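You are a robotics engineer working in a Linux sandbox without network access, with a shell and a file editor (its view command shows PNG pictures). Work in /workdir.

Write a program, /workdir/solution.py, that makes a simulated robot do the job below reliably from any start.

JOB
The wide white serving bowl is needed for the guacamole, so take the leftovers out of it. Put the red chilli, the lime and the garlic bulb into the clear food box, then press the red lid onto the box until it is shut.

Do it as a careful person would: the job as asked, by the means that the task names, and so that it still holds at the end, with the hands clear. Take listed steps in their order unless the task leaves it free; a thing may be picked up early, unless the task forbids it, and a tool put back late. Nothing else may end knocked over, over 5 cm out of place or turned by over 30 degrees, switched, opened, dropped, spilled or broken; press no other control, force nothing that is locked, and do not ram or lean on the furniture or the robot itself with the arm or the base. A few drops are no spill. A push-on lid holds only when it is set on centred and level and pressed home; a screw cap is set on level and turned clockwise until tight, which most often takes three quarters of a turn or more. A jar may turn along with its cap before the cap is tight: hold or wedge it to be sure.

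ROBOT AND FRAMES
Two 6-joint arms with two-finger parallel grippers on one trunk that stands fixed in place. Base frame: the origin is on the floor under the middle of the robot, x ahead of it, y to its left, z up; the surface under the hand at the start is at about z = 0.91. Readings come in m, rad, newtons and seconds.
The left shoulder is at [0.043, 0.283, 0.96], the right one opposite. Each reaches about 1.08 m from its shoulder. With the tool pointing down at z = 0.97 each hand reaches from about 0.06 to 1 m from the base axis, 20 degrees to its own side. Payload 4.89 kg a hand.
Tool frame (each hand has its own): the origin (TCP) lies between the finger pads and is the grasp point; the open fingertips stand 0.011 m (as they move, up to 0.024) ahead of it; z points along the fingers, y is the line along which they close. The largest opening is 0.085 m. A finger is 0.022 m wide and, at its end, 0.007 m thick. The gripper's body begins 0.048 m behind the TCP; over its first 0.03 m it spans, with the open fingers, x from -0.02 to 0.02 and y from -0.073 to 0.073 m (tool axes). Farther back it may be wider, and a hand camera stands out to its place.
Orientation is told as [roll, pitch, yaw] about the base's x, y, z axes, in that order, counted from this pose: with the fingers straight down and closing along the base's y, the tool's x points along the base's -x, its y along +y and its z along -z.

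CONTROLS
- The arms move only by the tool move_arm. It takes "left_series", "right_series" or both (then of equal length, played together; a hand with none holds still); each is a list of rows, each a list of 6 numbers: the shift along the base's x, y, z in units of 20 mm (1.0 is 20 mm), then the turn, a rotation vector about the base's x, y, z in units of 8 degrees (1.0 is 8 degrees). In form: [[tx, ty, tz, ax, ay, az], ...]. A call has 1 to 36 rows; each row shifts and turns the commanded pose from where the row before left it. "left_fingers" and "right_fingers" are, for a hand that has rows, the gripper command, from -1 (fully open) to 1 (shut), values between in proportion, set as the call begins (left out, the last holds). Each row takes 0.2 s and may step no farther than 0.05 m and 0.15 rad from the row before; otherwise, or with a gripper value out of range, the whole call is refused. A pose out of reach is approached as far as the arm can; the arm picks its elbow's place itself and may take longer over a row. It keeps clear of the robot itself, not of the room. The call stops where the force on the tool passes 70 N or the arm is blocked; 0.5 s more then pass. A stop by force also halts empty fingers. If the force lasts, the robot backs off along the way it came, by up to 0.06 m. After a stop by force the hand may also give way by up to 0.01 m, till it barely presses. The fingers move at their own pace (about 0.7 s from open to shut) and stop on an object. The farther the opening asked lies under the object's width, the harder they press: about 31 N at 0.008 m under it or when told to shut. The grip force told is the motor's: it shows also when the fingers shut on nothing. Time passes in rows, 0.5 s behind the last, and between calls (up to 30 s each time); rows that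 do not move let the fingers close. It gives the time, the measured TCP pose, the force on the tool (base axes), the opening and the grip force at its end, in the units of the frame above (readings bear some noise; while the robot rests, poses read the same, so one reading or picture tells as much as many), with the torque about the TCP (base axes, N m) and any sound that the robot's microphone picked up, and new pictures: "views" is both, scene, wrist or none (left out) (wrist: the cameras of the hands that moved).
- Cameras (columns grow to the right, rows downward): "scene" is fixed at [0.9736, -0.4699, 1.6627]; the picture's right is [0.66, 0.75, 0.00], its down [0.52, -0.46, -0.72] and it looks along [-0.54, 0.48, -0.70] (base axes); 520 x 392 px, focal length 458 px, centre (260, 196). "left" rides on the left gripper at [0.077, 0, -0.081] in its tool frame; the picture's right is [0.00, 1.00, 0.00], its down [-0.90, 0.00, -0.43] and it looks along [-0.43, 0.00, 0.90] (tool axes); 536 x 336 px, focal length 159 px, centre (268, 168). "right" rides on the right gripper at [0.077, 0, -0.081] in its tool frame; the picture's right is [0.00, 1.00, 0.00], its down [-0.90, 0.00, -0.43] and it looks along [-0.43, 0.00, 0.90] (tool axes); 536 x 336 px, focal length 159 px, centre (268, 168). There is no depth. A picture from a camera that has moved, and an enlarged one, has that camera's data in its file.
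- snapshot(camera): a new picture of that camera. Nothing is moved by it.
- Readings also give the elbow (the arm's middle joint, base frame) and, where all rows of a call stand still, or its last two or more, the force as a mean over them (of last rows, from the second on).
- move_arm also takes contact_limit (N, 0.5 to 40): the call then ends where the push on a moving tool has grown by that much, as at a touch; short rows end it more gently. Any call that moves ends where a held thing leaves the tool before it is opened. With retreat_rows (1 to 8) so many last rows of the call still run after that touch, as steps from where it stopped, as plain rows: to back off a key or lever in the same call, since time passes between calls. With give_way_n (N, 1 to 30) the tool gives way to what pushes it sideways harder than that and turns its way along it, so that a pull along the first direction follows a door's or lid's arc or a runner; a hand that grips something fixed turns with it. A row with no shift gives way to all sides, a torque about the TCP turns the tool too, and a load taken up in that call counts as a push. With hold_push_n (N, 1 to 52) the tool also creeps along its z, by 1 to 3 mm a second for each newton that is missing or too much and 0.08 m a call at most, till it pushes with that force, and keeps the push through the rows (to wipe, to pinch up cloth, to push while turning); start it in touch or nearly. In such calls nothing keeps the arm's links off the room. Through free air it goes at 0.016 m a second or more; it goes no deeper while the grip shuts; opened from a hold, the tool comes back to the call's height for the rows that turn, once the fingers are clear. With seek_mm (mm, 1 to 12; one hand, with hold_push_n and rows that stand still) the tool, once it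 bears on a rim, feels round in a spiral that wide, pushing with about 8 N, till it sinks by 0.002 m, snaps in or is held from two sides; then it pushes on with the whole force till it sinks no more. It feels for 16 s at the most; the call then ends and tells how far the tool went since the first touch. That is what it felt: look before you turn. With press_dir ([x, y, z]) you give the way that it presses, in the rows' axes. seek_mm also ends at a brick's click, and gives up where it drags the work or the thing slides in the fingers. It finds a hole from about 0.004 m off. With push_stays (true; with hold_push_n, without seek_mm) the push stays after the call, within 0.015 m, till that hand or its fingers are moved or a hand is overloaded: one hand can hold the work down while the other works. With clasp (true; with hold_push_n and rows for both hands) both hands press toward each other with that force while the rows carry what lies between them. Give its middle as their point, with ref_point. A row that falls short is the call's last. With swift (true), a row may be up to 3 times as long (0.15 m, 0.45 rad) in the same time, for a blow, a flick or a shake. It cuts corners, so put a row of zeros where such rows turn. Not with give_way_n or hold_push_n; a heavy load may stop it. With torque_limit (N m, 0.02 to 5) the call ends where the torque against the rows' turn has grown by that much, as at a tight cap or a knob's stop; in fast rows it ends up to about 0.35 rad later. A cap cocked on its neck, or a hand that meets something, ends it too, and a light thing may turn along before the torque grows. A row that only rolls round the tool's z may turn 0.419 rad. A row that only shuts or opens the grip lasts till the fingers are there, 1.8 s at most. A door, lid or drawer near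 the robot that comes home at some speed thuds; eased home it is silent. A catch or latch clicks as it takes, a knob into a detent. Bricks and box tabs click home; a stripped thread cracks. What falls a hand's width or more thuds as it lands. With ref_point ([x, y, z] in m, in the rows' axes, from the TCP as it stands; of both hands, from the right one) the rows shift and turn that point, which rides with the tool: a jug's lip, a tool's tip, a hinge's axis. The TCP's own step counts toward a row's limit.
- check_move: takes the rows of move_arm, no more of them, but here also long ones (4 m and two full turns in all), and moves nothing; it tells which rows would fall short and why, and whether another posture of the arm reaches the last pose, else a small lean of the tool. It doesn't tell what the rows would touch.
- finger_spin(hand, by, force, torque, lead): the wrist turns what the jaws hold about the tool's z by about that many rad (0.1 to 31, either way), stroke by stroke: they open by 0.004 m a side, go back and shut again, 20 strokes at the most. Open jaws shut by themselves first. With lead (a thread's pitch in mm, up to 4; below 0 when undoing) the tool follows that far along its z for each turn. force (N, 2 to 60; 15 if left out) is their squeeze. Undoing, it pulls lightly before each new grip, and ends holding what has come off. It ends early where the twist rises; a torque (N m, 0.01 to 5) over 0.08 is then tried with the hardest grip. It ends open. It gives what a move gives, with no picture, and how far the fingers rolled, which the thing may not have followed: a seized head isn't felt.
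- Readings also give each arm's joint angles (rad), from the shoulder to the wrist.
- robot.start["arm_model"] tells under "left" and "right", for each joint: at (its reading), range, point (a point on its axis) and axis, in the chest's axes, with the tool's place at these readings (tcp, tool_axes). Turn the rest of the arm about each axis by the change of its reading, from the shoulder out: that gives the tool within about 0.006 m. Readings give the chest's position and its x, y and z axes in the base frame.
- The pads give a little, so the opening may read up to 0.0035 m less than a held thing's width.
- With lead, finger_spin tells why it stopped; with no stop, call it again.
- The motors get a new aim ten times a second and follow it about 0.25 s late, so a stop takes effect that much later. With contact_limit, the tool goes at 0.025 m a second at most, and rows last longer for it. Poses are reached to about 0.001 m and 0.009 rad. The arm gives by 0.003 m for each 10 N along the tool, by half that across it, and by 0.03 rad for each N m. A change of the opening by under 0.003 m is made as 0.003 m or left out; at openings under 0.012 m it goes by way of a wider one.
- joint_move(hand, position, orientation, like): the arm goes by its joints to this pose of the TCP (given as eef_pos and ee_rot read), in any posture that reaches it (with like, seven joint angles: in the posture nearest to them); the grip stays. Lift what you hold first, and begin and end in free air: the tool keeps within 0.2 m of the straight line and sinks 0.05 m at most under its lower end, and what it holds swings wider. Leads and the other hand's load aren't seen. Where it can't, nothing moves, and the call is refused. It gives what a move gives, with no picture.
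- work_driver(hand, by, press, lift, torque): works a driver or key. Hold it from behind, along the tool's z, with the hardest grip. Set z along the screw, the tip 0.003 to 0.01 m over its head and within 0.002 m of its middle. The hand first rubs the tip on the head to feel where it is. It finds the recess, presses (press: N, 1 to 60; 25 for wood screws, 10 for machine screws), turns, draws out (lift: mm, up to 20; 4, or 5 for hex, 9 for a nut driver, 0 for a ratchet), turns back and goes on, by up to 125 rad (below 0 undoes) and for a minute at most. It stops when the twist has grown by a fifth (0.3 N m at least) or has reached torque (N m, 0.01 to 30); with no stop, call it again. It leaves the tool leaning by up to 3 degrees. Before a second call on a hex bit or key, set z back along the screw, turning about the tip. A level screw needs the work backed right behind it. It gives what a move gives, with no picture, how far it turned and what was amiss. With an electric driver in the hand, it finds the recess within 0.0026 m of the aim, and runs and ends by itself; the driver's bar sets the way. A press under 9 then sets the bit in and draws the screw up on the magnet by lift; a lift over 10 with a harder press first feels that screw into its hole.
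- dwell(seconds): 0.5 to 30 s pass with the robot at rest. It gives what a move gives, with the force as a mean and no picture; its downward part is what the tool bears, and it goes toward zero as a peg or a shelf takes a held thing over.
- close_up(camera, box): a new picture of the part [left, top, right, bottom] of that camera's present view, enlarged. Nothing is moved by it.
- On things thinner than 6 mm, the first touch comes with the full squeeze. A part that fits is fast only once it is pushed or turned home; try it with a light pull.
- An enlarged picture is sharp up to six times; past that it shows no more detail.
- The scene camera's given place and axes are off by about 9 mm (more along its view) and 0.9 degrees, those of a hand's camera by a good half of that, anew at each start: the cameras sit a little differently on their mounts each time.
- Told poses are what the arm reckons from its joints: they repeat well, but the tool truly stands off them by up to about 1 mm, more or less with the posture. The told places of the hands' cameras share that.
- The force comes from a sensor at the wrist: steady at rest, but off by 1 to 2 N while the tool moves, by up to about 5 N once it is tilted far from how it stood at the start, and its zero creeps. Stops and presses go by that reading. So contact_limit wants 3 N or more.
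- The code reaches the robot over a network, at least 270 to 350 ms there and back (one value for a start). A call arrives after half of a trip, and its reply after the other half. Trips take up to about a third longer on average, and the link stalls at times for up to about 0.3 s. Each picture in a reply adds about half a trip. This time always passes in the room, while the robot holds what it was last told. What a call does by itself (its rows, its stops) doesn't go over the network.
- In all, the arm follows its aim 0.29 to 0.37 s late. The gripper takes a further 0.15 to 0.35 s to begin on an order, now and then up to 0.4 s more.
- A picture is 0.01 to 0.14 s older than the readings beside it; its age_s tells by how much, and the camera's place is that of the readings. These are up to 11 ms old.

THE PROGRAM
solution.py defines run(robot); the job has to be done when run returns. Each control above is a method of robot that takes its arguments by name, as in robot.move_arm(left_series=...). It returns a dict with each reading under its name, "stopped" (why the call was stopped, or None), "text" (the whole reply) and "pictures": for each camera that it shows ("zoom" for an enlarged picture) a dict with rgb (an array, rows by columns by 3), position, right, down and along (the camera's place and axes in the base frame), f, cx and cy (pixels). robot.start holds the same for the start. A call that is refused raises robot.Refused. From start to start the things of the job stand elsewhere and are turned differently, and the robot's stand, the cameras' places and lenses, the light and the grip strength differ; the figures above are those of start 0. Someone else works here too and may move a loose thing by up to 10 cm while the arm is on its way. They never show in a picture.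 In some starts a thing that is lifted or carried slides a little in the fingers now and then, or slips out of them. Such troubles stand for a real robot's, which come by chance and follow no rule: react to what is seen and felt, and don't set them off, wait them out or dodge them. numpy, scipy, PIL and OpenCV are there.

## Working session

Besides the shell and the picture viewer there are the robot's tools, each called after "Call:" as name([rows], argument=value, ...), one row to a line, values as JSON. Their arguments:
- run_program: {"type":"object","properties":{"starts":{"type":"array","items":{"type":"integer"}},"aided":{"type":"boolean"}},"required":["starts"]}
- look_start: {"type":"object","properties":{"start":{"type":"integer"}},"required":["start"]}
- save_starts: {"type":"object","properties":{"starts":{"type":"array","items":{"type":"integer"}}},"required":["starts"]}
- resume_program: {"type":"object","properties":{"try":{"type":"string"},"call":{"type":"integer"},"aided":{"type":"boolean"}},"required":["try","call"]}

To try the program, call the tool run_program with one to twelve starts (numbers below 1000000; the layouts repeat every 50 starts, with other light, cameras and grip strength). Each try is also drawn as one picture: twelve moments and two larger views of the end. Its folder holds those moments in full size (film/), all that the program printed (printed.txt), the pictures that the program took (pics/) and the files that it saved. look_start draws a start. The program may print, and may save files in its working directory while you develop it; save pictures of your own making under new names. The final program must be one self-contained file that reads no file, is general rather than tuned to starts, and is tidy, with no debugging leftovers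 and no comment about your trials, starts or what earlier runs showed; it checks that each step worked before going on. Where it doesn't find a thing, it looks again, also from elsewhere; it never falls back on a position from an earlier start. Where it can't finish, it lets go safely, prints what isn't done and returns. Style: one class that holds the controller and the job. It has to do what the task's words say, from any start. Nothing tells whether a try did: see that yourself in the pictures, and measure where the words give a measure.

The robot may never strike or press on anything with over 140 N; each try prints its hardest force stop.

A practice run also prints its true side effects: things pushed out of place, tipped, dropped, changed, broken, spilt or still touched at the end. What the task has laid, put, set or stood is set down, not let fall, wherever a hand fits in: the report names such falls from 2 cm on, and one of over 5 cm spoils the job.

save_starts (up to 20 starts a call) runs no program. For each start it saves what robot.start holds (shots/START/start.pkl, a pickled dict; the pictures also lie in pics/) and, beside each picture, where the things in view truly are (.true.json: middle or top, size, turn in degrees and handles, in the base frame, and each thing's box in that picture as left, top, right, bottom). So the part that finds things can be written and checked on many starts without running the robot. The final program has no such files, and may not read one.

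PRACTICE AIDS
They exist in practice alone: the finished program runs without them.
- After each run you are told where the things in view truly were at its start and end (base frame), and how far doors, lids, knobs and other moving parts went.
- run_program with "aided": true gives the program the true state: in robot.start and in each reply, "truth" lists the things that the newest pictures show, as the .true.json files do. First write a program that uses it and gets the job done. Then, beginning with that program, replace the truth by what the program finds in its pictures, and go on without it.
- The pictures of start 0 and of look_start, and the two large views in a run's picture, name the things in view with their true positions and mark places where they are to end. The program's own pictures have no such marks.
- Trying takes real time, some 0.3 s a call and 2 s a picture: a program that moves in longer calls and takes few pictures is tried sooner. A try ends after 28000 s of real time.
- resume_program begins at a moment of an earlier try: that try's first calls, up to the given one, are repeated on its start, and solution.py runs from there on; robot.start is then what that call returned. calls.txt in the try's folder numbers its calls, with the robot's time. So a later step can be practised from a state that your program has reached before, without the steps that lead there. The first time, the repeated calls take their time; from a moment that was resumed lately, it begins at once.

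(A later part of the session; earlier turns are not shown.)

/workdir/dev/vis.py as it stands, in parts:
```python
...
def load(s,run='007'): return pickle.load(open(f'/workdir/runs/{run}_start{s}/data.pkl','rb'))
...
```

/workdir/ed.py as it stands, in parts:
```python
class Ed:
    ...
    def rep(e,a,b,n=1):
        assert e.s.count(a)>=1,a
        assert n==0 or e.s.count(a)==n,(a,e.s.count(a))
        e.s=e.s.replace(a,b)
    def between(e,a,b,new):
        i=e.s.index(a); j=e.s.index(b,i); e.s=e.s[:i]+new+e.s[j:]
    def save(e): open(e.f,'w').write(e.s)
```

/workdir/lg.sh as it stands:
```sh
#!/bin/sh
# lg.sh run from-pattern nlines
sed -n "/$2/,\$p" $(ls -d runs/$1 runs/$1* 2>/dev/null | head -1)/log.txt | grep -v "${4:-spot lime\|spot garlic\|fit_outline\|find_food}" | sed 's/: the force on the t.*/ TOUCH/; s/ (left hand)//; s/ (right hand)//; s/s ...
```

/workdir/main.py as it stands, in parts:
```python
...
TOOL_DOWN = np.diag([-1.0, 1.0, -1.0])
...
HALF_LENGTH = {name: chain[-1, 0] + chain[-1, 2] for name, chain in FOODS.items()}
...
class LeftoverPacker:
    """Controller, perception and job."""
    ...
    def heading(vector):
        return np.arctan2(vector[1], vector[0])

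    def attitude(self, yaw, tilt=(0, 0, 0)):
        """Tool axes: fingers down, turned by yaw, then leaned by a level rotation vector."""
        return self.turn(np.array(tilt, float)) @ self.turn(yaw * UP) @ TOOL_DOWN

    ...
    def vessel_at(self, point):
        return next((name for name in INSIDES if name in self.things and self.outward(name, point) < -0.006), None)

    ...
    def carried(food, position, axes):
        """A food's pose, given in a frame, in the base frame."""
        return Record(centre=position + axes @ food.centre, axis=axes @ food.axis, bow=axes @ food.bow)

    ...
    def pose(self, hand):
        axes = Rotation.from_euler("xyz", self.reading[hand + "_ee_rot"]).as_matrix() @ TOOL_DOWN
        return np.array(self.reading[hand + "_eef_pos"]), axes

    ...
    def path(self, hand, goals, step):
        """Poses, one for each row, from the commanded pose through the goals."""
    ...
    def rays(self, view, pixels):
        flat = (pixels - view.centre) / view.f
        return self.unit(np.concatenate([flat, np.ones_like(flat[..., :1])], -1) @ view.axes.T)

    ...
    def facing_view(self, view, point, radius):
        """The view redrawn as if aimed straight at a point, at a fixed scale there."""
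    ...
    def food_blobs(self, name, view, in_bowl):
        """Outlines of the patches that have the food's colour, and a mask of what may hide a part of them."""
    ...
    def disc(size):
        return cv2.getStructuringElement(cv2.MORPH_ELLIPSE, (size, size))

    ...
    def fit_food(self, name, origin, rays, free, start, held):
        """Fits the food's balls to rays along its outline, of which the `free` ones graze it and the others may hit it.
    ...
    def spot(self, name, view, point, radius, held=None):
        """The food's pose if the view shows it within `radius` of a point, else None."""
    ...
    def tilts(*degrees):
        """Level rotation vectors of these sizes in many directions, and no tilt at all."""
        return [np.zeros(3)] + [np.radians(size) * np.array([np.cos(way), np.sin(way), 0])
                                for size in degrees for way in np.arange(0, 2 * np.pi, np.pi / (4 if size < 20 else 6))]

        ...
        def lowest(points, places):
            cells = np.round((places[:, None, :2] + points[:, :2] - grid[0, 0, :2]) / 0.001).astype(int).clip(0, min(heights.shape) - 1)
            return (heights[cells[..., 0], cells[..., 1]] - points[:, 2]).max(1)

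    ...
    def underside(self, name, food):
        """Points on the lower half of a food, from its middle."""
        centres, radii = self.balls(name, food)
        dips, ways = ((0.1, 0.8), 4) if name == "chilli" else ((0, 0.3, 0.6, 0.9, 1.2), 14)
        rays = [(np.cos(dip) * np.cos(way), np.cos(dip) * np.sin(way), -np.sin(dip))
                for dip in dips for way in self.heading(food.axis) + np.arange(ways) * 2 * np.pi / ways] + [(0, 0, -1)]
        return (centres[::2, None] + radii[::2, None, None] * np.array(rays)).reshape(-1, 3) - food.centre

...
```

```bash
cd /workdir && cat > pq.py <<'EOF'
import sys,glob,re,numpy as np
for d in sorted(glob.glob(f'/workdir/runs/{sys.argv[1]}*'),key=lambda d:(d.split('/')[-1][:3],int(d.split('start')[-1]))):
    L=open(d+'/log.txt').read().splitlines(); out=[]; cur=None; tr={}; ca=None; lid=False
    for l in L:
        m=re.match(r'> pack \((\w+)',l)
        if m: cur=m[1]
        if l.startswith('> take_lid'): break
        m=re.match(r'  = fit_outline box -> \{position=(\[.*?\]) axes=R\(h=([-\d.]+).*sure=True',l)
        if m: p=np.array(eval(m[1])); h=np.radians(float(m[2])); ay=np.array([-np.sin(h),np.cos(h),0]); ax=np.array([np.cos(h),np.sin(h),0])
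        m=re.match(r'  = plan_release .*fall=([-\d.]+) perch=([-\d.]+) local=(\[.*?\])',l)
        if m: rel=(float(m[1])*1000,float(m[2])*1000,np.array(eval(m[3]))*1000)
        m=re.match(r'  = spot chilli -> \{centre=(\[.*?\]) axis=(\[.*?\]) bow=(\[.*?\])',l)
        if m and cur=='chilli': ca=(np.array(eval(m[1])),np.array(eval(m[2])),np.array(eval(m[3])))
        if l.startswith('  = place') and cur!='chilli':
            s=np.sign(ca[1]@ax); t=np.sign((ca[0]-p)@ay)
            out.append(f"{cur[:2]} x={rel[2][0]*s:.0f} y={rel[2][1]*t:.0f} fall={rel[0]:.0f} perch={rel[1]:.0f}")
        m=re.match(r'\s+TRUE (\w+).*?\(\[(.*?)\]',l)
        if m: tr[m[1]]=np.array(eval(m[2]))
    s=np.sign(ca[1]@ax); t=np.sign((ca[0]-p)@ay)
    out.append(f"bow->wall {ca[2]@ay*t:.1f}")
    for k in('chilli','lime','garlic'):
        if k in tr: q=tr[k]-p; out.append(f"{k[:2]}=({q@ax*s*1000:.0f},{q@ay*t*1000:.0f},{tr[k][2]*1000:.0f})")
    print(d.split('_')[-1],' | '.join(out))
EOF
python3 pq.py 056; python3 pq.py 038
```

```text
start0 li x=-26 y=-6 fall=1 perch=1 | ga x=30 y=-4 fall=11 perch=11 | bow->wall -0.9 | ch=(7,17,921) | li=(-36,-6,937) | ga=(18,-5,954)
start1 li x=-32 y=-8 fall=12 perch=9 | ga x=10 y=-8 fall=12 perch=5 | bow->wall -0.4 | ch=(12,21,921) | li=(-43,-6,937) | ga=(13,-11,943)
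start8 li x=14 y=-6 fall=0 perch=0 | ga x=-30 y=6 fall=11 perch=2 | bow->wall 0.5 | ch=(5,24,923) | li=(23,-8,937) | ga=(-41,-1,942)
start10 li x=-30 y=-6 fall=4 perch=4 | ga x=28 y=-8 fall=8 perch=5 | bow->wall -0.9 | ch=(2,17,921) | li=(-39,-6,938) | ga=(31,-5,951)
start11 li x=-32 y=-6 fall=0 perch=0 | ga x=20 y=-6 fall=10 perch=10 | bow->wall -0.9 | ch=(7,16,921) | li=(-42,-6,937) | ga=(21,-14,943)
start12 li x=30 y=-6 fall=6 perch=6 | ga x=-30 y=-6 fall=15 perch=2 | bow->wall -0.9 | ch=(1,17,921) | li=(40,-4,940) | ga=(-21,-11,943)
start13 li x=-28 y=-6 fall=5 perch=3 | ga x=32 y=-6 fall=10 perch=10 | bow->wall -0.9 | ch=(6,17,921) | li=(-35,-5,938) | ga=(31,-4,952)
start15 li x=18 y=-6 fall=3 perch=3 | ga x=-32 y=0 fall=12 perch=5 | bow->wall 0.3 | ch=(-5,22,922) | li=(23,-7,938) | ga=(-43,-0,941)
start21 li x=-26 y=-6 fall=6 perch=4 | ga x=20 y=0 fall=13 perch=13 | bow->wall -0.9 | ch=(3,17,921) | li=(-36,-7,938) | ga=(21,-6,954)
start40 li x=22 y=-8 fall=6 perch=6 | ga x=-26 y=-2 fall=9 perch=9 | bow->wall -0.9 | ch=(-2,16,921) | li=(35,-9,941) | ga=(-39,-11,943)
start42 li x=24 y=-6 fall=0 perch=0 | ga x=-22 y=-0 fall=11 perch=0 | bow->wall 0.3 | ch=(4,24,922) | li=(29,-7,938) | ga=(-42,-4,943)
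start45 li x=-26 y=-4 fall=7 perch=6 | ga x=36 y=-4 fall=11 perch=11 | bow->wall -0.9 | ch=(5,18,921) | li=(-33,-6,938) | ga=(43,-11,944)
start1 li x=-22 y=-6 fall=5 perch=5 | ga x=32 y=-6 fall=12 perch=9 | bow->wall -0.8 | ch=(4,17,921) | li=(-31,-8,938) | ga=(32,-5,954)
start2 li x=22 y=-6 fall=0 perch=0 | ga x=-30 y=0 fall=10 perch=0 | bow->wall 0.3 | ch=(3,24,923) | li=(27,-7,938) | ga=(-43,-4,943)
start5 li x=10 y=-6 fall=0 perch=0 | ga x=-30 y=2 fall=10 perch=0 | bow->wall 0.6 | ch=(6,24,922) | li=(30,-7,937) | ga=(-35,3,943)
start6 li x=-8 y=-6 fall=0 perch=0 | ga x=28 y=-4 fall=6 perch=4 | bow->wall 0.5 | ch=(4,25,922) | li=(-38,-6,937) | ga=(19,-5,942)
start7 li x=26 y=-6 fall=8 perch=8 | ga x=-30 y=-0 fall=9 perch=9 | bow->wall -0.9 | ch=(2,17,921) | li=(39,-7,939) | ga=(-45,2,945)
start9 li x=2 y=-8 fall=0 perch=0 | ga x=-32 y=2 fall=13 perch=0 | bow->wall 0.5 | ch=(4,25,922) | li=(23,-6,938) | ga=(-41,0,944)
start13 li x=-28 y=-8 fall=9 perch=9 | ga x=24 y=-4 fall=10 perch=10 | bow->wall -0.5 | ch=(9,24,925) | li=(-34,-6,937) | ga=(38,-6,943)
start14 li x=22 y=-6 fall=0 perch=0 | ga x=-32 y=2 fall=12 perch=6 | bow->wall 0.4 | ch=(-3,21,923) | li=(26,-8,938) | ga=(-27,-7,941)
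start15 li x=24 y=-6 fall=1 perch=1 | ga x=-28 y=2 fall=0 perch=0 | bow->wall 0.6 | ch=(5,25,922) | li=(33,-5,939) | ga=(-24,-4,940)
start21 li x=-26 y=-6 fall=4 perch=4 | ga x=22 y=-6 fall=11 perch=9 | bow->wall -0.8 | ch=(4,17,921) | li=(-35,-7,939) | ga=(19,-4,952)
start36 li x=-10 y=-6 fall=1 perch=1 | ga x=22 y=-6 fall=13 perch=1 | bow->wall 0.4 | ch=(1,24,923) | li=(-34,-5,937) | ga=(17,-6,942)
start40 li x=14 y=-6 fall=0 perch=0 | ga x=-26 y=2 fall=19 perch=0 | bow->wall 0.6 | ch=(2,26,921) | li=(26,-5,938) | ga=(-25,-3,940)
```

```bash
cd /workdir && ./lg.sh 056_start13 "pack (chilli" 95 "spot lime\|fit_outline\|find_food\|TRUE lime\|TRUE chilli\|THING"
```

```text
> pack (chilli) #9
#10 t=18.8 l rows=5 [0.6511, 0.3056, 1.1086] [0.0, 0.0, 1.4] w=0.0852/0.0 F=[0.1, -0.4, 0.0]  
= spot chilli -> {centre=[0.6433, 0.2528, 0.9263] axis=[-0.321, -0.9469, 0.0168] bow=[0.0156, -0.0053, 0.0] error=0.0003}
= spot garlic bulb -> {centre=[0.5896, 0.2322, 0.9505] axis=[0.6598, -0.7515, 0.0] bow=[0.0, 0.0, -0.0] error=0.0015}
= plan_grasp chilli -> {score=-0.0138 position=[0.6395, 0.2414, 0.9449] axes=R(h=-108.7,z=[0.0, 0.0, -1.0]) opening=0.0270 width=0.0170 room=-0.0092}
> set_aside (chilli,left) #12
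= plan_grasp lime -> {score=-0.0135 position=[0.6182, 0.2744, 0.9518] axes=R(h=-94.8,z=[0.0, 0.0, -1.0]) opening=0.0795 width=0.0555 room=0.0004}
= plan_grasp garlic bulb -> {score=-0.0082 position=[0.5895, 0.2305, 0.9624] axes=R(h=-154.0,z=[0.01, 0.14, -0.99]) opening=0.0760 width=0.0520 room=0.0064}
> pick (garlic bulb,left) #12
#13 t=27.8 l rows=10 [0.5898, 0.2167, 1.062] [0.119, -0.068, 0.456] w=0.0765/0.1 F=[-0.1, 0.8, 0.5]  
= spot garlic bulb -> {centre=[0.5872, 0.2299, 0.9538] axis=[-0.0575, 0.9983, 0.0] bow=[-0.0, -0.0, 0.0] error=0.0021}
#15 t=33.1 l rows=19 [0.588, 0.2282, 0.9748] [0.119, -0.068, 0.456] w=0.0765/0.0 F=[0.0, -0.2, 1.1]  
#16 t=35.8 l rows=9 [0.588, 0.2301, 0.9629] [0.119, -0.068, 0.456] w=0.0765/0.0 F=[0.2, 0.0, 1.0]  
#17 t=37.3 l rows=1 [0.5883, 0.2301, 0.9622] [0.119, -0.068, 0.456] w=0.0585/0.2 F=[-0.1, 0.3, 1.4]  
#18 t=38.4 l rows=1 [0.5883, 0.2301, 0.9622] [0.119, -0.068, 0.456] w=0.0585/0.1 F=[-0.1, 0.4, 1.2]  
TRUE garlic bulb ([0.595, 0.234, 0.948], -41.0, 42)
#19 t=40.0 l rows=1 [0.5885, 0.23, 0.9633] [0.117, -0.07, 0.455] w=0.0543/18.4 F=[-0.6, 0.5, 3.4]  
TRUE garlic bulb ([0.596, 0.234, 0.948], -41.0, 41)
#20 t=41.5 l rows=9 [0.5875, 0.225, 0.999] [0.117, -0.07, 0.455] w=0.0489/0.1 F=[-0.1, 0.2, 0.1] row 4: the held thing lefe 
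#21 t=43.2 l rows=1 [0.5876, 0.2249, 0.9991] [0.119, -0.07, 0.455] w=0.0759/0.1 F=[0.0, 0.2, 0.4]  
#22 t=45.4 l rows=6 [0.5876, 0.2156, 1.0614] [0.117, -0.07, 0.455] w=0.0759/0.1 F=[-0.1, 0.0, 0.2]  
= pick garlic bulb -> False
= set_aside chilli -> None
#23 t=47.4 l rows=6 [0.6919, 0.2755, 1.1088] [-0.002, 0.0, 0.459] w=0.0759/0.0 F=[-0.3, -0.2, 0.2]  
= spot chilli -> {centre=[0.6383, 0.2497, 0.9267] axis=[-0.4195, -0.9077, -0.0033] bow=[0.2843, -0.1248, 0.0] error=0.0005}
= spot garlic bulb -> {centre=[0.5908, 0.233, 0.9497] axis=[0.5102, -0.86, 0.0] bow=[0.0, 0.0, -0.0] error=0.0016}
= plan_grasp chilli -> {score=-0.0178 position=[0.6345, 0.2382, 0.9451] axes=R(h=-114.8,z=[0.0, 0.0, -1.0]) opening=0.0270 width=0.0170 room=-0.0133}
> set_aside (chilli,left) #25
= plan_grasp lime -> {score=-0.0136 position=[0.6162, 0.272, 0.9525] axes=R(h=-98.3,z=[-0.02, 0.14, -0.99]) opening=0.0794 width=0.0554 room=0.0008}
= plan_grasp garlic bulb -> {score=-0.0083 position=[0.5917, 0.2316, 0.9616] axes=R(h=-149.3,z=[-0.07, 0.12, -0.99]) opening=0.0760 width=0.0520 room=0.0061}
> pick (garlic bulb,left) #25
#26 t=54.9 l rows=5 [0.5987, 0.2201, 1.0607] [0.134, -0.005, 0.536] w=0.0759/0.0 F=[0.4, 0.0, 0.6]  
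= spot garlic bulb -> None
= pick garlic bulb -> False
= set_aside chilli -> None
#28 t=57.2 l rows=5 [0.6901, 0.2792, 1.1082] [-0.005, 0.0, 0.536] w=0.0756/0.1 F=[-0.1, -0.2, 0.7]  
= spot chilli -> {centre=[0.6386, 0.2499, 0.9267] axis=[-0.4179, -0.9085, 0.0] bow=[0.2616, -0.1147, 0.0] error=0.0004}
= spot garlic bulb -> {centre=[0.5912, 0.233, 0.9494] axis=[-0.6553, 0.7554, 0.0] bow=[-0.0, -0.0, 0.0] error=0.0016}
= plan_grasp chilli -> {score=-0.0177 position=[0.6348, 0.2385, 0.9451] axes=R(h=-114.7,z=[0.0, 0.0, -1.0]) opening=0.0270 width=0.0170 room=-0.0132}
> pick (chilli,left) #30
#31 t=62.7 l rows=7 [0.6343, 0.2392, 1.0451] [0.0, 0.0, 1.138] w=0.0273/0.0 F=[0.1, -0.2, 0.6]  
= spot chilli -> {centre=[0.6384, 0.2501, 0.9264] axis=[-0.4237, -0.9057, 0.0152] bow=[0.2727, -0.1189, 0.0] error=0.0012}
TRUE garlic bulb ([0.596, 0.233, 0.948], -41.0, 41)
#33 t=67.5 l rows=19 [0.6344, 0.2389, 0.9809] [0.0, 0.0, 1.136] w=0.0273/0.1 F=[0.5, -0.1, 0.5] row 16 TOUCH
#34 t=69.6 l rows=6 [0.6337, 0.2389, 1.0455] [-0.002, 0.0, 1.136] w=0.0273/0.0 F=[0.2, 0.2, -0.4]  
= pick chilli -> False
#35 t=71.5 l rows=5 [0.6642, 0.3016, 1.1092] [-0.002, 0.0, 1.136] w=0.0273/0.1 F=[0.1, -0.3, 0.1]  
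= spot chilli -> {centre=[0.6392, 0.2489, 0.9267] axis=[-0.4055, -0.9141, -0.0033] bow=[0.2486, -0.1047, 0.0] error=0.0004}
= spot garlic bulb -> {centre=[0.5912, 0.2326, 0.9494] axis=[0.6249, -0.7807, 0.0] bow=[0.0, 0.0, -0.0] error=0.0016}
= plan_grasp chilli -> {score=-0.0173 position=[0.6388, 0.2395, 0.9446] axes=R(h=-113.3,z=[-0.18, -0.11, -0.98]) opening=0.0270 width=0.0170 room=-0.0093}
> set_aside (chilli,left) #37
= plan_grasp lime -> {score=-0.0133 position=[0.6172, 0.2746, 0.9526] axes=R(h=-97.1,z=[-0.08, -0.11, -0.99]) opening=0.0795 width=0.0555 room=0.0011}
= plan_grasp garlic bulb -> {score=-0.0084 position=[0.5929, 0.2324, 0.9613] axes=R(h=-156.1,z=[-0.14, 0.02, -0.99]) opening=0.0760 width=0.0520 room=0.0048}
> pick (garlic bulb,left) #37
#38 t=80.6 l rows=9 [0.6057, 0.2312, 1.0604] [0.07, 0.117, 0.421] w=0.0759/0.0 F=[1.1, -0.1, 0.4]  
= spot garlic bulb -> None
= pick garlic bulb -> False
= set_aside chilli -> None
#40 t=83.0 l rows=5 [0.6929, 0.2732, 1.1083] [0.0, -0.002, 0.417] w=0.0759/0.0 F=[0.0, -0.5, 0.1]  
= spot chilli -> {centre=[0.6395, 0.2493, 0.9269] axis=[-0.4057, -0.914, -0.0083] bow=[0.2736, -0.1173, 0.0] error=0.0004}
= spot garlic bulb -> {centre=[0.5909, 0.2326, 0.9497] axis=[-0.6065, 0.7951, 0.0] bow=[-0.0, -0.0, 0.0] error=0.0016}
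= plan_grasp chilli -> {score=-0.0172 position=[0.6358, 0.2378, 0.9452] axes=R(h=-113.9,z=[0.0, 0.0, -1.0]) opening=0.0270 width=0.0170 room=-0.0126}
> set_aside (chilli,left) #42
= plan_grasp lime -> {score=-0.0138 position=[0.6171, 0.2749, 0.9526] axes=R(h=-97.1,z=[-0.08, -0.11, -0.99]) opening=0.0795 width=0.0555 room=0.0006}
= plan_grasp garlic bulb -> {score=-0.0088 position=[0.5922, 0.2336, 0.9615] axes=R(h=-157.8,z=[-0.11, -0.08, -0.99]) opening=0.0760 width=0.0520 room=0.0045}
> pick (garlic bulb,left) #42
#43 t=90.7 l rows=5 [0.6029, 0.2423, 1.061] [-0.038, 0.131, 0.387] w=0.0759/0.0 F=[0.8, -0.2, 0.2]  
= spot garlic bulb -> None
= pick garlic bulb -> False
= set_aside chilli -> None
#45 t=93.1 l rows=5 [0.6939, 0.2711, 1.1086] [-0.005, 0.004, 0.389] w=0.0759/0.0 F=[0.0, -0.1, -0.2]  
= spot chilli -> {centre=[0.6394, 0.249, 0.9267] axis=[-0.4073, -0.9133, -0.0046] bow=[0.2953, -0.1262, 0.0] error=0.0004}
= spot garlic bulb -> {centre=[0.5909, 0.2325, 0.9495] axis=[-0.6085, 0.7936, 0.0] bow=[-0.0, -0.0, 0.0] error=0.0015}
= plan_grasp chilli -> {score=-0.0170 position=[0.6391, 0.2395, 0.9447] axes=R(h=-113.4,z=[-0.18, -0.11, -0.98]) opening=0.0270 width=0.0170 room=-0.0090}
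> pick (chilli,left) #47
#48 t=99.0 l rows=9 [0.6565, 0.2509, 1.0428] [0.119, 0.178, 1.159] w=0.0267/0.0 F=[1.2, -0.3, 0.3]  
= spot chilli -> {centre=[0.6391, 0.2499, 0.9268] axis=[-0.4, -0.9165, 0.0095] bow=[0.1763, -0.074, 0.0] error=0.0007}
TRUE garlic bulb ([0.596, 0.233, 0.948], -41.0, 42)
#50 t=103.6 l rows=19 [0.6449, 0.245, 0.9796] [0.119, 0.177, 1.159] w=0.0267/0.2 F=[1.1, -0.6, 1.0] row 16 TOUCH
#51 t=105.8 l rows=6 [0.6564, 0.252, 1.0434] [0.119, 0.177, 1.159] w=0.0267/0.2 F=[1.2, -0.2, -0.4]  
= pick chilli -> False
#52 t=107.5 l rows=4 [0.6638, 0.3025, 1.1097] [-0.006, 0.0, 1.149] w=0.0267/0.0 F=[0.1, 0.1, -0.1]  
= spot chilli -> {centre=[0.6397, 0.2478, 0.9265] axis=[-0.3985, -0.9172, 0.0013] bow=[0.2812, -0.1147, 0.0] error=0.0003}
= spot garlic bulb -> {centre=[0.5908, 0.2326, 0.9494] axis=[-0.716, 0.6981, 0.0] bow=[-0.0, -0.0, 0.0] error=0.0018}
= plan_grasp chilli -> {score=-0.0169 position=[0.6394, 0.2383, 0.9445] axes=R(h=-112.9,z=[-0.18, -0.11, -0.98]) opening=0.0270 width=0.0170 room=-0.0090}
> set_aside (chilli,left) #54
= plan_grasp lime -> {score=-0.0130 position=[0.6167, 0.2728, 0.9521] axes=R(h=-96.0,z=[-0.02, 0.14, -0.99]) opening=0.0794 width=0.0554 room=0.0014}
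= plan_grasp garlic bulb -> {score=-0.0083 position=[0.5908, 0.2309, 0.9613] axes=R(h=-149.5,z=[-0.0, 0.14, -0.99]) opening=0.0760 width=0.0520 room=0.0053}
> pick (garlic bulb,left) #54
#55 t=115.6 l rows=8 [0.5908, 0.2185, 1.0614] [0.117, -0.071, 0.531] w=0.0765/0.1 F=[0.1, -0.1, 0.8]  
= spot garlic bulb -> {centre=[0.5885, 0.2305, 0.9528] axis=[-0.0778, 0.997, 0.0] bow=[-0.0, -0.0, 0.0] error=0.0018}
#57 t=120.8 l rows=19 [0.5891, 0.2301, 0.9742] [0.117, -0.07, 0.532] w=0.0765/0.1 F=[0.3, 0.3, 0.7]  
#58 t=123.5 l rows=9 [0.59, 0.2319, 0.9621] [0.117, -0.07, 0.532] w=0.0765/0.1 F=[-0.1, 0.2, 0.9]  
#59 t=125.0 l rows=1 [0.5899, 0.2319, 0.9621] [0.117, -0.07, 0.532] w=0.0585/0.1 F=[0.2, 0.0, 1.1]  
#60 t=126.1 l rows=1 [0.5899, 0.2319, 0.9622] [0.117, -0.07, 0.532] w=0.0585/0.0 F=[-0.1, 0.0, 0.8]  
```

```bash
cd /workdir && ls dev v | head -120; cat > dev/spotdbg.py <<'EOF'
import sys,pickle,glob
sys.path.insert(0,'/workdir')
import numpy as np, cv2
import main
from main import *
def packer_for(run):
    d=sorted(glob.glob(f'/workdir/runs/{run}'))[0]
    tone,mount,dump=pickle.load(open(d+'/dump.pkl','rb'))
    p=LeftoverPacker.__new__(LeftoverPacker); p.tone=tone; p.mount=mount; p.foods={}; p.held=None
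    return p,dump
if __name__=="__main__":
    p,dump=packer_for(sys.argv[1]); food=sys.argv[2]; calls=[int(x) for x in sys.argv[3:]]
    tiles=[]
    for name,a,k,out,n,things,truth in dump:
        if name=='spot' and a[0].startswith(food) and n in calls:
            p.things=things
            nm,view,point,radius=a[:4]
            v=p.facing_view(view,point,radius+HALF_LENGTH[nm]+0.02)
            outl,hiding=p.food_blobs(nm,v,p.vessel_at(point)=='bowl')
            im=v.rgb.copy(); im2=v.rgb.copy(); im2[hiding]=(0,0,255)
            for o in outl: cv2.polylines(im2,[o],True,(255,0,0),1)
            r=p.spot(*a,**k)
            print(n,len(outl),r)
            tiles.append(np.vstack([cv2.resize(im,(330,330)),cv2.resize(im2,(330,330))]))
    cv2.imwrite('/workdir/v/spot.png',np.hstack(tiles)[...,::-1])
EOF
python3 dev/spotdbg.py 056_start13 garlic 14 27 39 44 56
```

```text
dev:
M.pkl
P.pkl
base.py
droptest.py
lidonly.py
nudgetest.py
pinchtest.py
t1.py
t10.py
t11.py
t12.py
t13.py
t14.py
t15.py
t16.py
t17.py
t18.py
t2.py
t3.py
t4.py
t5.py
t6.py
t7.py
t8.py
t9.py
tc.py
toltest.py
vis.py
wrap.py

v:
a.png
l0.png
r0.png
s0.png
14 1 namespace(centre=array([0.5871993 , 0.22990443, 0.95381364]), axis=array([-0.05746663,  0.99834743,  0.        ]), bow=array([-0., -0.,  0.]), error=np.float64(0.0020815826807998065))
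27 1 None
39 1 None
44 1 None
56 1 namespace(centre=array([0.58848643, 0.2305374 , 0.95284735]), axis=array([-0.07783606,  0.99696617,  0.        ]), bow=array([-0., -0.,  0.]), error=np.float64(0.001782455805372016))
```

View /workdir/v/spot.png

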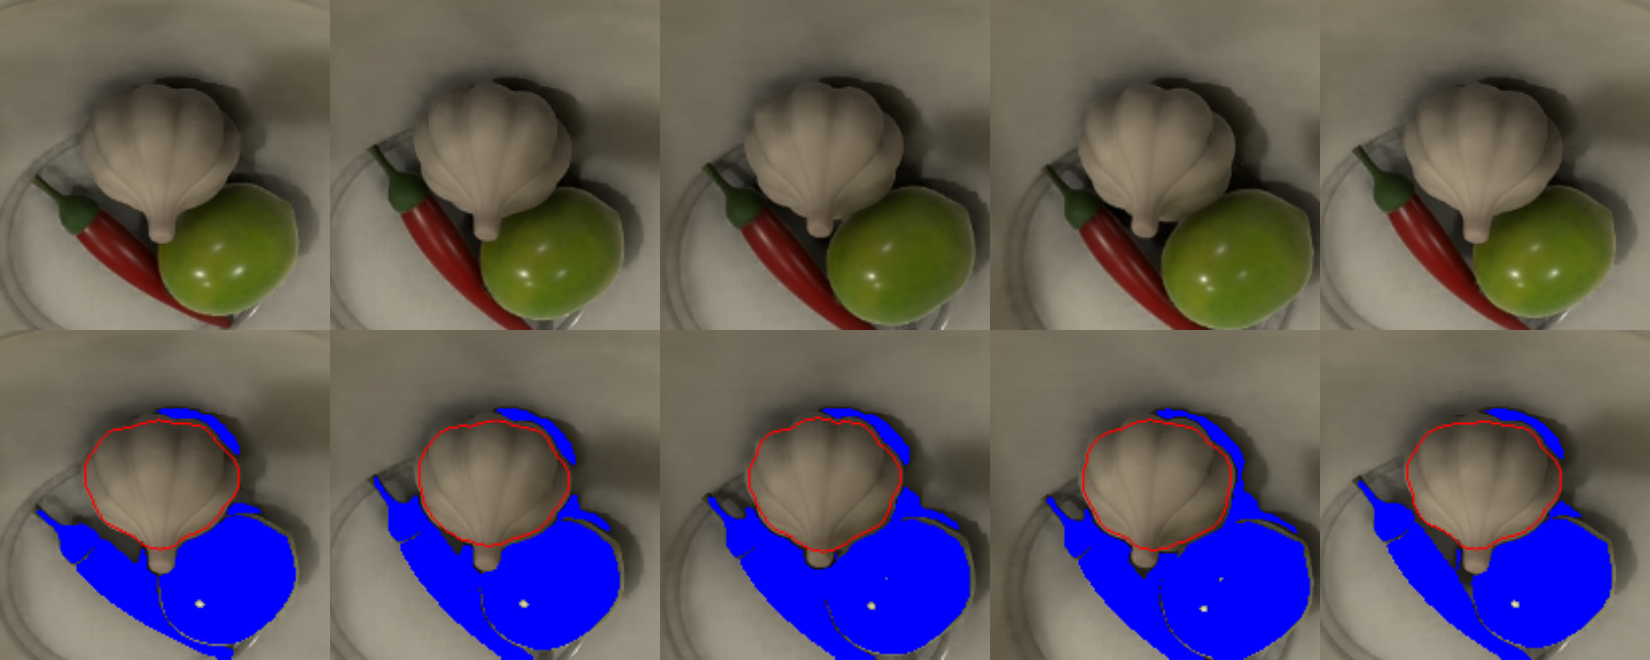

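```bash
cd /workdir && cat > dev/t19.py <<'EOF'
import sys,glob,os
sys.path.insert(0,'/workdir/dev')
from spotdbg import *
for run in sorted(glob.glob('/workdir/runs/056*'))+sorted(glob.glob('/workdir/runs/038*')):
    p,dump=packer_for(os.path.basename(run)); res=[]
    for name,a,k,out,n,things,truth in dump:
        if name=='spot' and a[0].startswith('garlic') and a[3]<0.02:
            p.things=things
            nm,view,point,radius=a[:4]
            v=p.facing_view(view,point,radius+HALF_LENGTH[nm]+0.02)
            outl,hiding=p.food_blobs(nm,v,p.vessel_at(point)=='bowl')
            hiding = cv2.dilate(hiding.astype(np.uint8), p.disc(11)) > 0
            s=f"#{n}"
            for o in outl:
                pixels = o[np.linspace(0, len(o) - 1, 90).astype(int)]
                free = ~hiding[pixels[:, 1], pixels[:, 0]]
                f=p.fit_food(nm,v.origin,p.rays(v,pixels+0.5),free,Record(centre=point,axis=np.array([1.,0,0]),bow=np.zeros(3)),False)
                s+=f" free={free.mean():.2f}/{70/len(o):.2f} err={f.error*1000:.1f} d={np.linalg.norm((f.centre-point)[:2])*1000:.0f}"
            res.append(s+(' NONE' if out is None else ''))
    print(os.path.basename(run),' | '.join(res))
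EOF
python3 dev/t19.py
```

```text
056_start0 #15 free=0.54/0.36 err=2.2 d=3 | #94 free=1.00/0.33 err=0.7 d=2
056_start1 #15 free=0.52/0.36 err=2.0 d=4 | #118 free=1.00/0.33 err=0.7 d=3
056_start10 #14 free=0.56/0.36 err=2.1 d=2 | #86 free=1.00/0.33 err=0.7 d=0
056_start11 #14 free=0.57/0.37 err=1.8 d=2 | #86 free=1.00/0.32 err=0.7 d=2
056_start12 #14 free=0.56/0.36 err=1.9 d=2 | #160 free=1.00/0.33 err=0.9 d=1
056_start13 #14 free=0.56/0.36 err=2.1 d=3 | #27 free=0.33/0.36 err=1.3 d=2 NONE | #39 free=0.32/0.36 err=1.3 d=2 NONE | #44 free=0.30/0.36 err=1.1 d=1 NONE | #56 free=0.47/0.36 err=1.8 d=3 | #128 free=1.00/0.33 err=0.9 d=1
056_start15 #15 free=0.54/0.36 err=2.0 d=3 | #27 free=0.83/0.34 err=1.8 d=4 | #106 free=1.00/0.35 err=2.2 d=0
056_start21 #15 free=0.51/0.36 err=1.3 d=2 | #102 free=1.00/0.32 err=0.8 d=1
056_start40 #15 free=0.51/0.36 err=1.8 d=3 | #131 free=1.00/0.32 err=0.7 d=2
056_start42 #14 free=0.52/0.36 err=2.0 d=3 | #94 free=1.00/0.33 err=1.0 d=1
056_start45 #15 free=0.56/0.36 err=2.0 d=2 | #98 free=0.94/0.32 err=0.7 d=1
056_start8 #15 free=0.58/0.36 err=2.1 d=2 | #94 free=1.00/0.33 err=0.7 d=2
038_start1 #15 free=0.52/0.36 err=1.8 d=3 | #102 free=1.00/0.33 err=0.7 d=3 | #115 free=1.00/0.33 err=0.7 d=1
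038_start13 #14 free=0.56/0.36 err=2.1 d=3 | #123 free=1.00/0.33 err=0.9 d=1
038_start14 #15 free=0.54/0.36 err=2.1 d=3 | #98 free=1.00/0.33 err=0.7 d=2
038_start15 #15 free=0.57/0.36 err=2.1 d=3 | #98 free=1.00/0.33 err=0.7 d=1
038_start2 #15 free=0.41/0.36 err=1.5 d=2 | #94 free=1.00/0.33 err=0.8 d=1
038_start21 #15 free=0.58/0.36 err=1.9 d=3 | #114 free=1.00/0.33 err=0.9 d=1
038_start36 #15 free=0.54/0.36 err=2.1 d=4 | #107 free=1.00/0.33 err=0.8 d=1
038_start40 #15 free=0.53/0.36 err=2.0 d=4 | #106 free=1.00/0.33 err=0.8 d=1
038_start5 #15 free=0.43/0.37 err=1.9 d=4 | #96 free=1.00/0.33 err=0.8 d=2 | #103 free=1.00/0.32 err=0.7 d=1
038_start6 #15 free=0.54/0.37 err=1.8 d=2 | #96 free=1.00/0.33 err=0.8 d=1
038_start7 #15 free=0.57/0.36 err=2.2 d=3 | #98 free=1.00/0.33 err=0.7 d=1
038_start9 #15 free=0.43/0.36 err=1.5 d=2 | #94 free=1.00/0.33 err=0.8 d=2
```

```bash
cd /workdir && cp main.py main_056.py && cat > /tmp/e1.py <<'EOF'
import sys; sys.path.insert(0,'/workdir')
from ed import Ed
e=Ed()
e.rep('"chilli": ((0.003, -0.0038, -0.007), 5), "lime": ((0.002, -0.0075, -0.011), 7)','"chilli": ((0.003, -0.0065, -0.0095), 5), "lime": ((0.002, -0.007, -0.011), 7)')
e.rep('''            if free.mean() < max(0.3, 70 / len(outline)):''','''            if free.mean() < max(0.3, 70 / len(outline)) * min(1, radius / 0.025):''')
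e.between('''        wish = -0.7 * abs(local[:, 1]) if thin''','''            heights = np.maximum(lowest(hand_points''','''        wish = 0.1 * abs(local[:, 0])
        if name == "lime" and "chilli" in self.foods:
            toward_stem = (places - box.position) @ self.foods["chilli"].axis
            wish = 0.15 * toward_stem + 3 * np.minimum(toward_stem - 0.012, 0)
        turns = [-self.heading(TOOL_DOWN @ held.pose.axis)] if thin else np.pi / 2 + np.radians([0, -15, 15, -30, 30])
        best = Record(cost=np.inf)
        for turn, flip, tilt in product(turns, (0, np.pi), self.tilts(8, 16, 24, 34)):
            axes = self.attitude(self.heading(box.axes[:, 0]) + turn + flip, box.axes @ tilt)
            food_points = self.underside(name, self.carried(held.pose, 0, axes))
            if thin:
                wish = 1.5 * np.minimum(local[:, 1] * np.copysign(1, box.axes[:, 1] @ self.attitude(self.heading(box.axes[:, 0]) + turn + flip) @ held.pose.bow), 0.008)
''')
e.save()
EOF
cat ed.py; python3 /tmp/e1.py; grep -n "def plan_release" -A36 main.py
```

```text
class Ed:
    def __init__(e,f='/workdir/main.py'): e.f=f; e.s=open(f).read()
    def rep(e,a,b,n=1):
        assert e.s.count(a)>=1,a
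        assert n==0 or e.s.count(a)==n,(a,e.s.count(a))
        e.s=e.s.replace(a,b)
    def between(e,a,b,new):
        i=e.s.index(a); j=e.s.index(b,i); e.s=e.s[:i]+new+e.s[j:]
    def save(e): open(e.f,'w').write(e.s)
983:    def plan_release(self):
984-        """Where and how to set the held food down: lowest in the box, flat on its floor, and leaving room for what follows."""
985-        held, box = self.held, self.things["box"]
986-        name, thin = held.name, held.name == "chilli"
987-        opening = self.opening(held.hand) + RELEASE_GAP
988-        hand_points = self.hand_points(opening) - held.pose.centre
989-        lowest, snug = self.relief(name, 0.003), self.relief(name, 0.001)
990-        local = self.grid((-0.004, 0.005, -0.016, 0.017) if thin else (-0.044, 0.045, -0.012, 0.013), 0.002, 0).reshape(-1, 3)
991-        places = box.position + local @ box.axes.T
992-        wish = 0.1 * abs(local[:, 0])
993-        if name == "lime" and "chilli" in self.foods:
994-            toward_stem = (places - box.position) @ self.foods["chilli"].axis
995-            wish = 0.15 * toward_stem + 3 * np.minimum(toward_stem - 0.012, 0)
996-        turns = [-self.heading(TOOL_DOWN @ held.pose.axis)] if thin else np.pi / 2 + np.radians([0, -15, 15, -30, 30])
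997-        best = Record(cost=np.inf)
998-        for turn, flip, tilt in product(turns, (0, np.pi), self.tilts(8, 16, 24, 34)):
999-            axes = self.attitude(self.heading(box.axes[:, 0]) + turn + flip, box.axes @ tilt)
1000-            food_points = self.underside(name, self.carried(held.pose, 0, axes))
1001-            if thin:
1002-                wish = 1.5 * np.minimum(local[:, 1] * np.copysign(1, box.axes[:, 1] @ self.attitude(self.heading(box.axes[:, 0]) + turn + flip) @ held.pose.bow), 0.008)
1003-            heights = np.maximum(lowest(hand_points @ axes.T, places) + 0.002, snug(food_points, places))
1004-            fall = heights + food_points[:, 2].min() - BOX_FLOOR
1005-            perch = snug(food_points, places) + food_points[:, 2].min() - BOX_FLOOR
1006-            costs = fall + 2 * np.maximum(fall - 0.012, 0) + 1.5 * perch - wish + 0.008 * np.linalg.norm(tilt)
1007-            costs += 0.1 * thin * np.linalg.norm(np.cross(axes @ held.pose.axis, box.axes[:, 0]))
1008-            costs += 0.0005 * abs(self.yaw_and_tilt(held.hand, box.position, axes)[0] - self.yaw_and_tilt(held.hand, *self.aim[held.hand])[0])
1009-            k = costs.argmin()
1010-            position = np.append(places[k, :2], heights[k]) - axes @ held.pose.centre
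1011-            over = position + (BOX_RIM + 0.015 - BOX_FLOOR - fall[k]) * UP
1012-            if costs[k] < best.cost and self.reaches(held.hand, position, axes) and self.reaches(held.hand, over, axes):
1013-                best = Record(cost=costs[k], position=position, over=over, axes=axes, opening=opening, fall=fall[k], perch=perch[k], local=local[k])
1014-        if not np.isfinite(best.cost):
1015-            raise RuntimeError("the box is out of reach")
1016-        return best
1017-
1018-    def check_grip(self):
1019-        """Measures how the held food lies between the fingers."""
```

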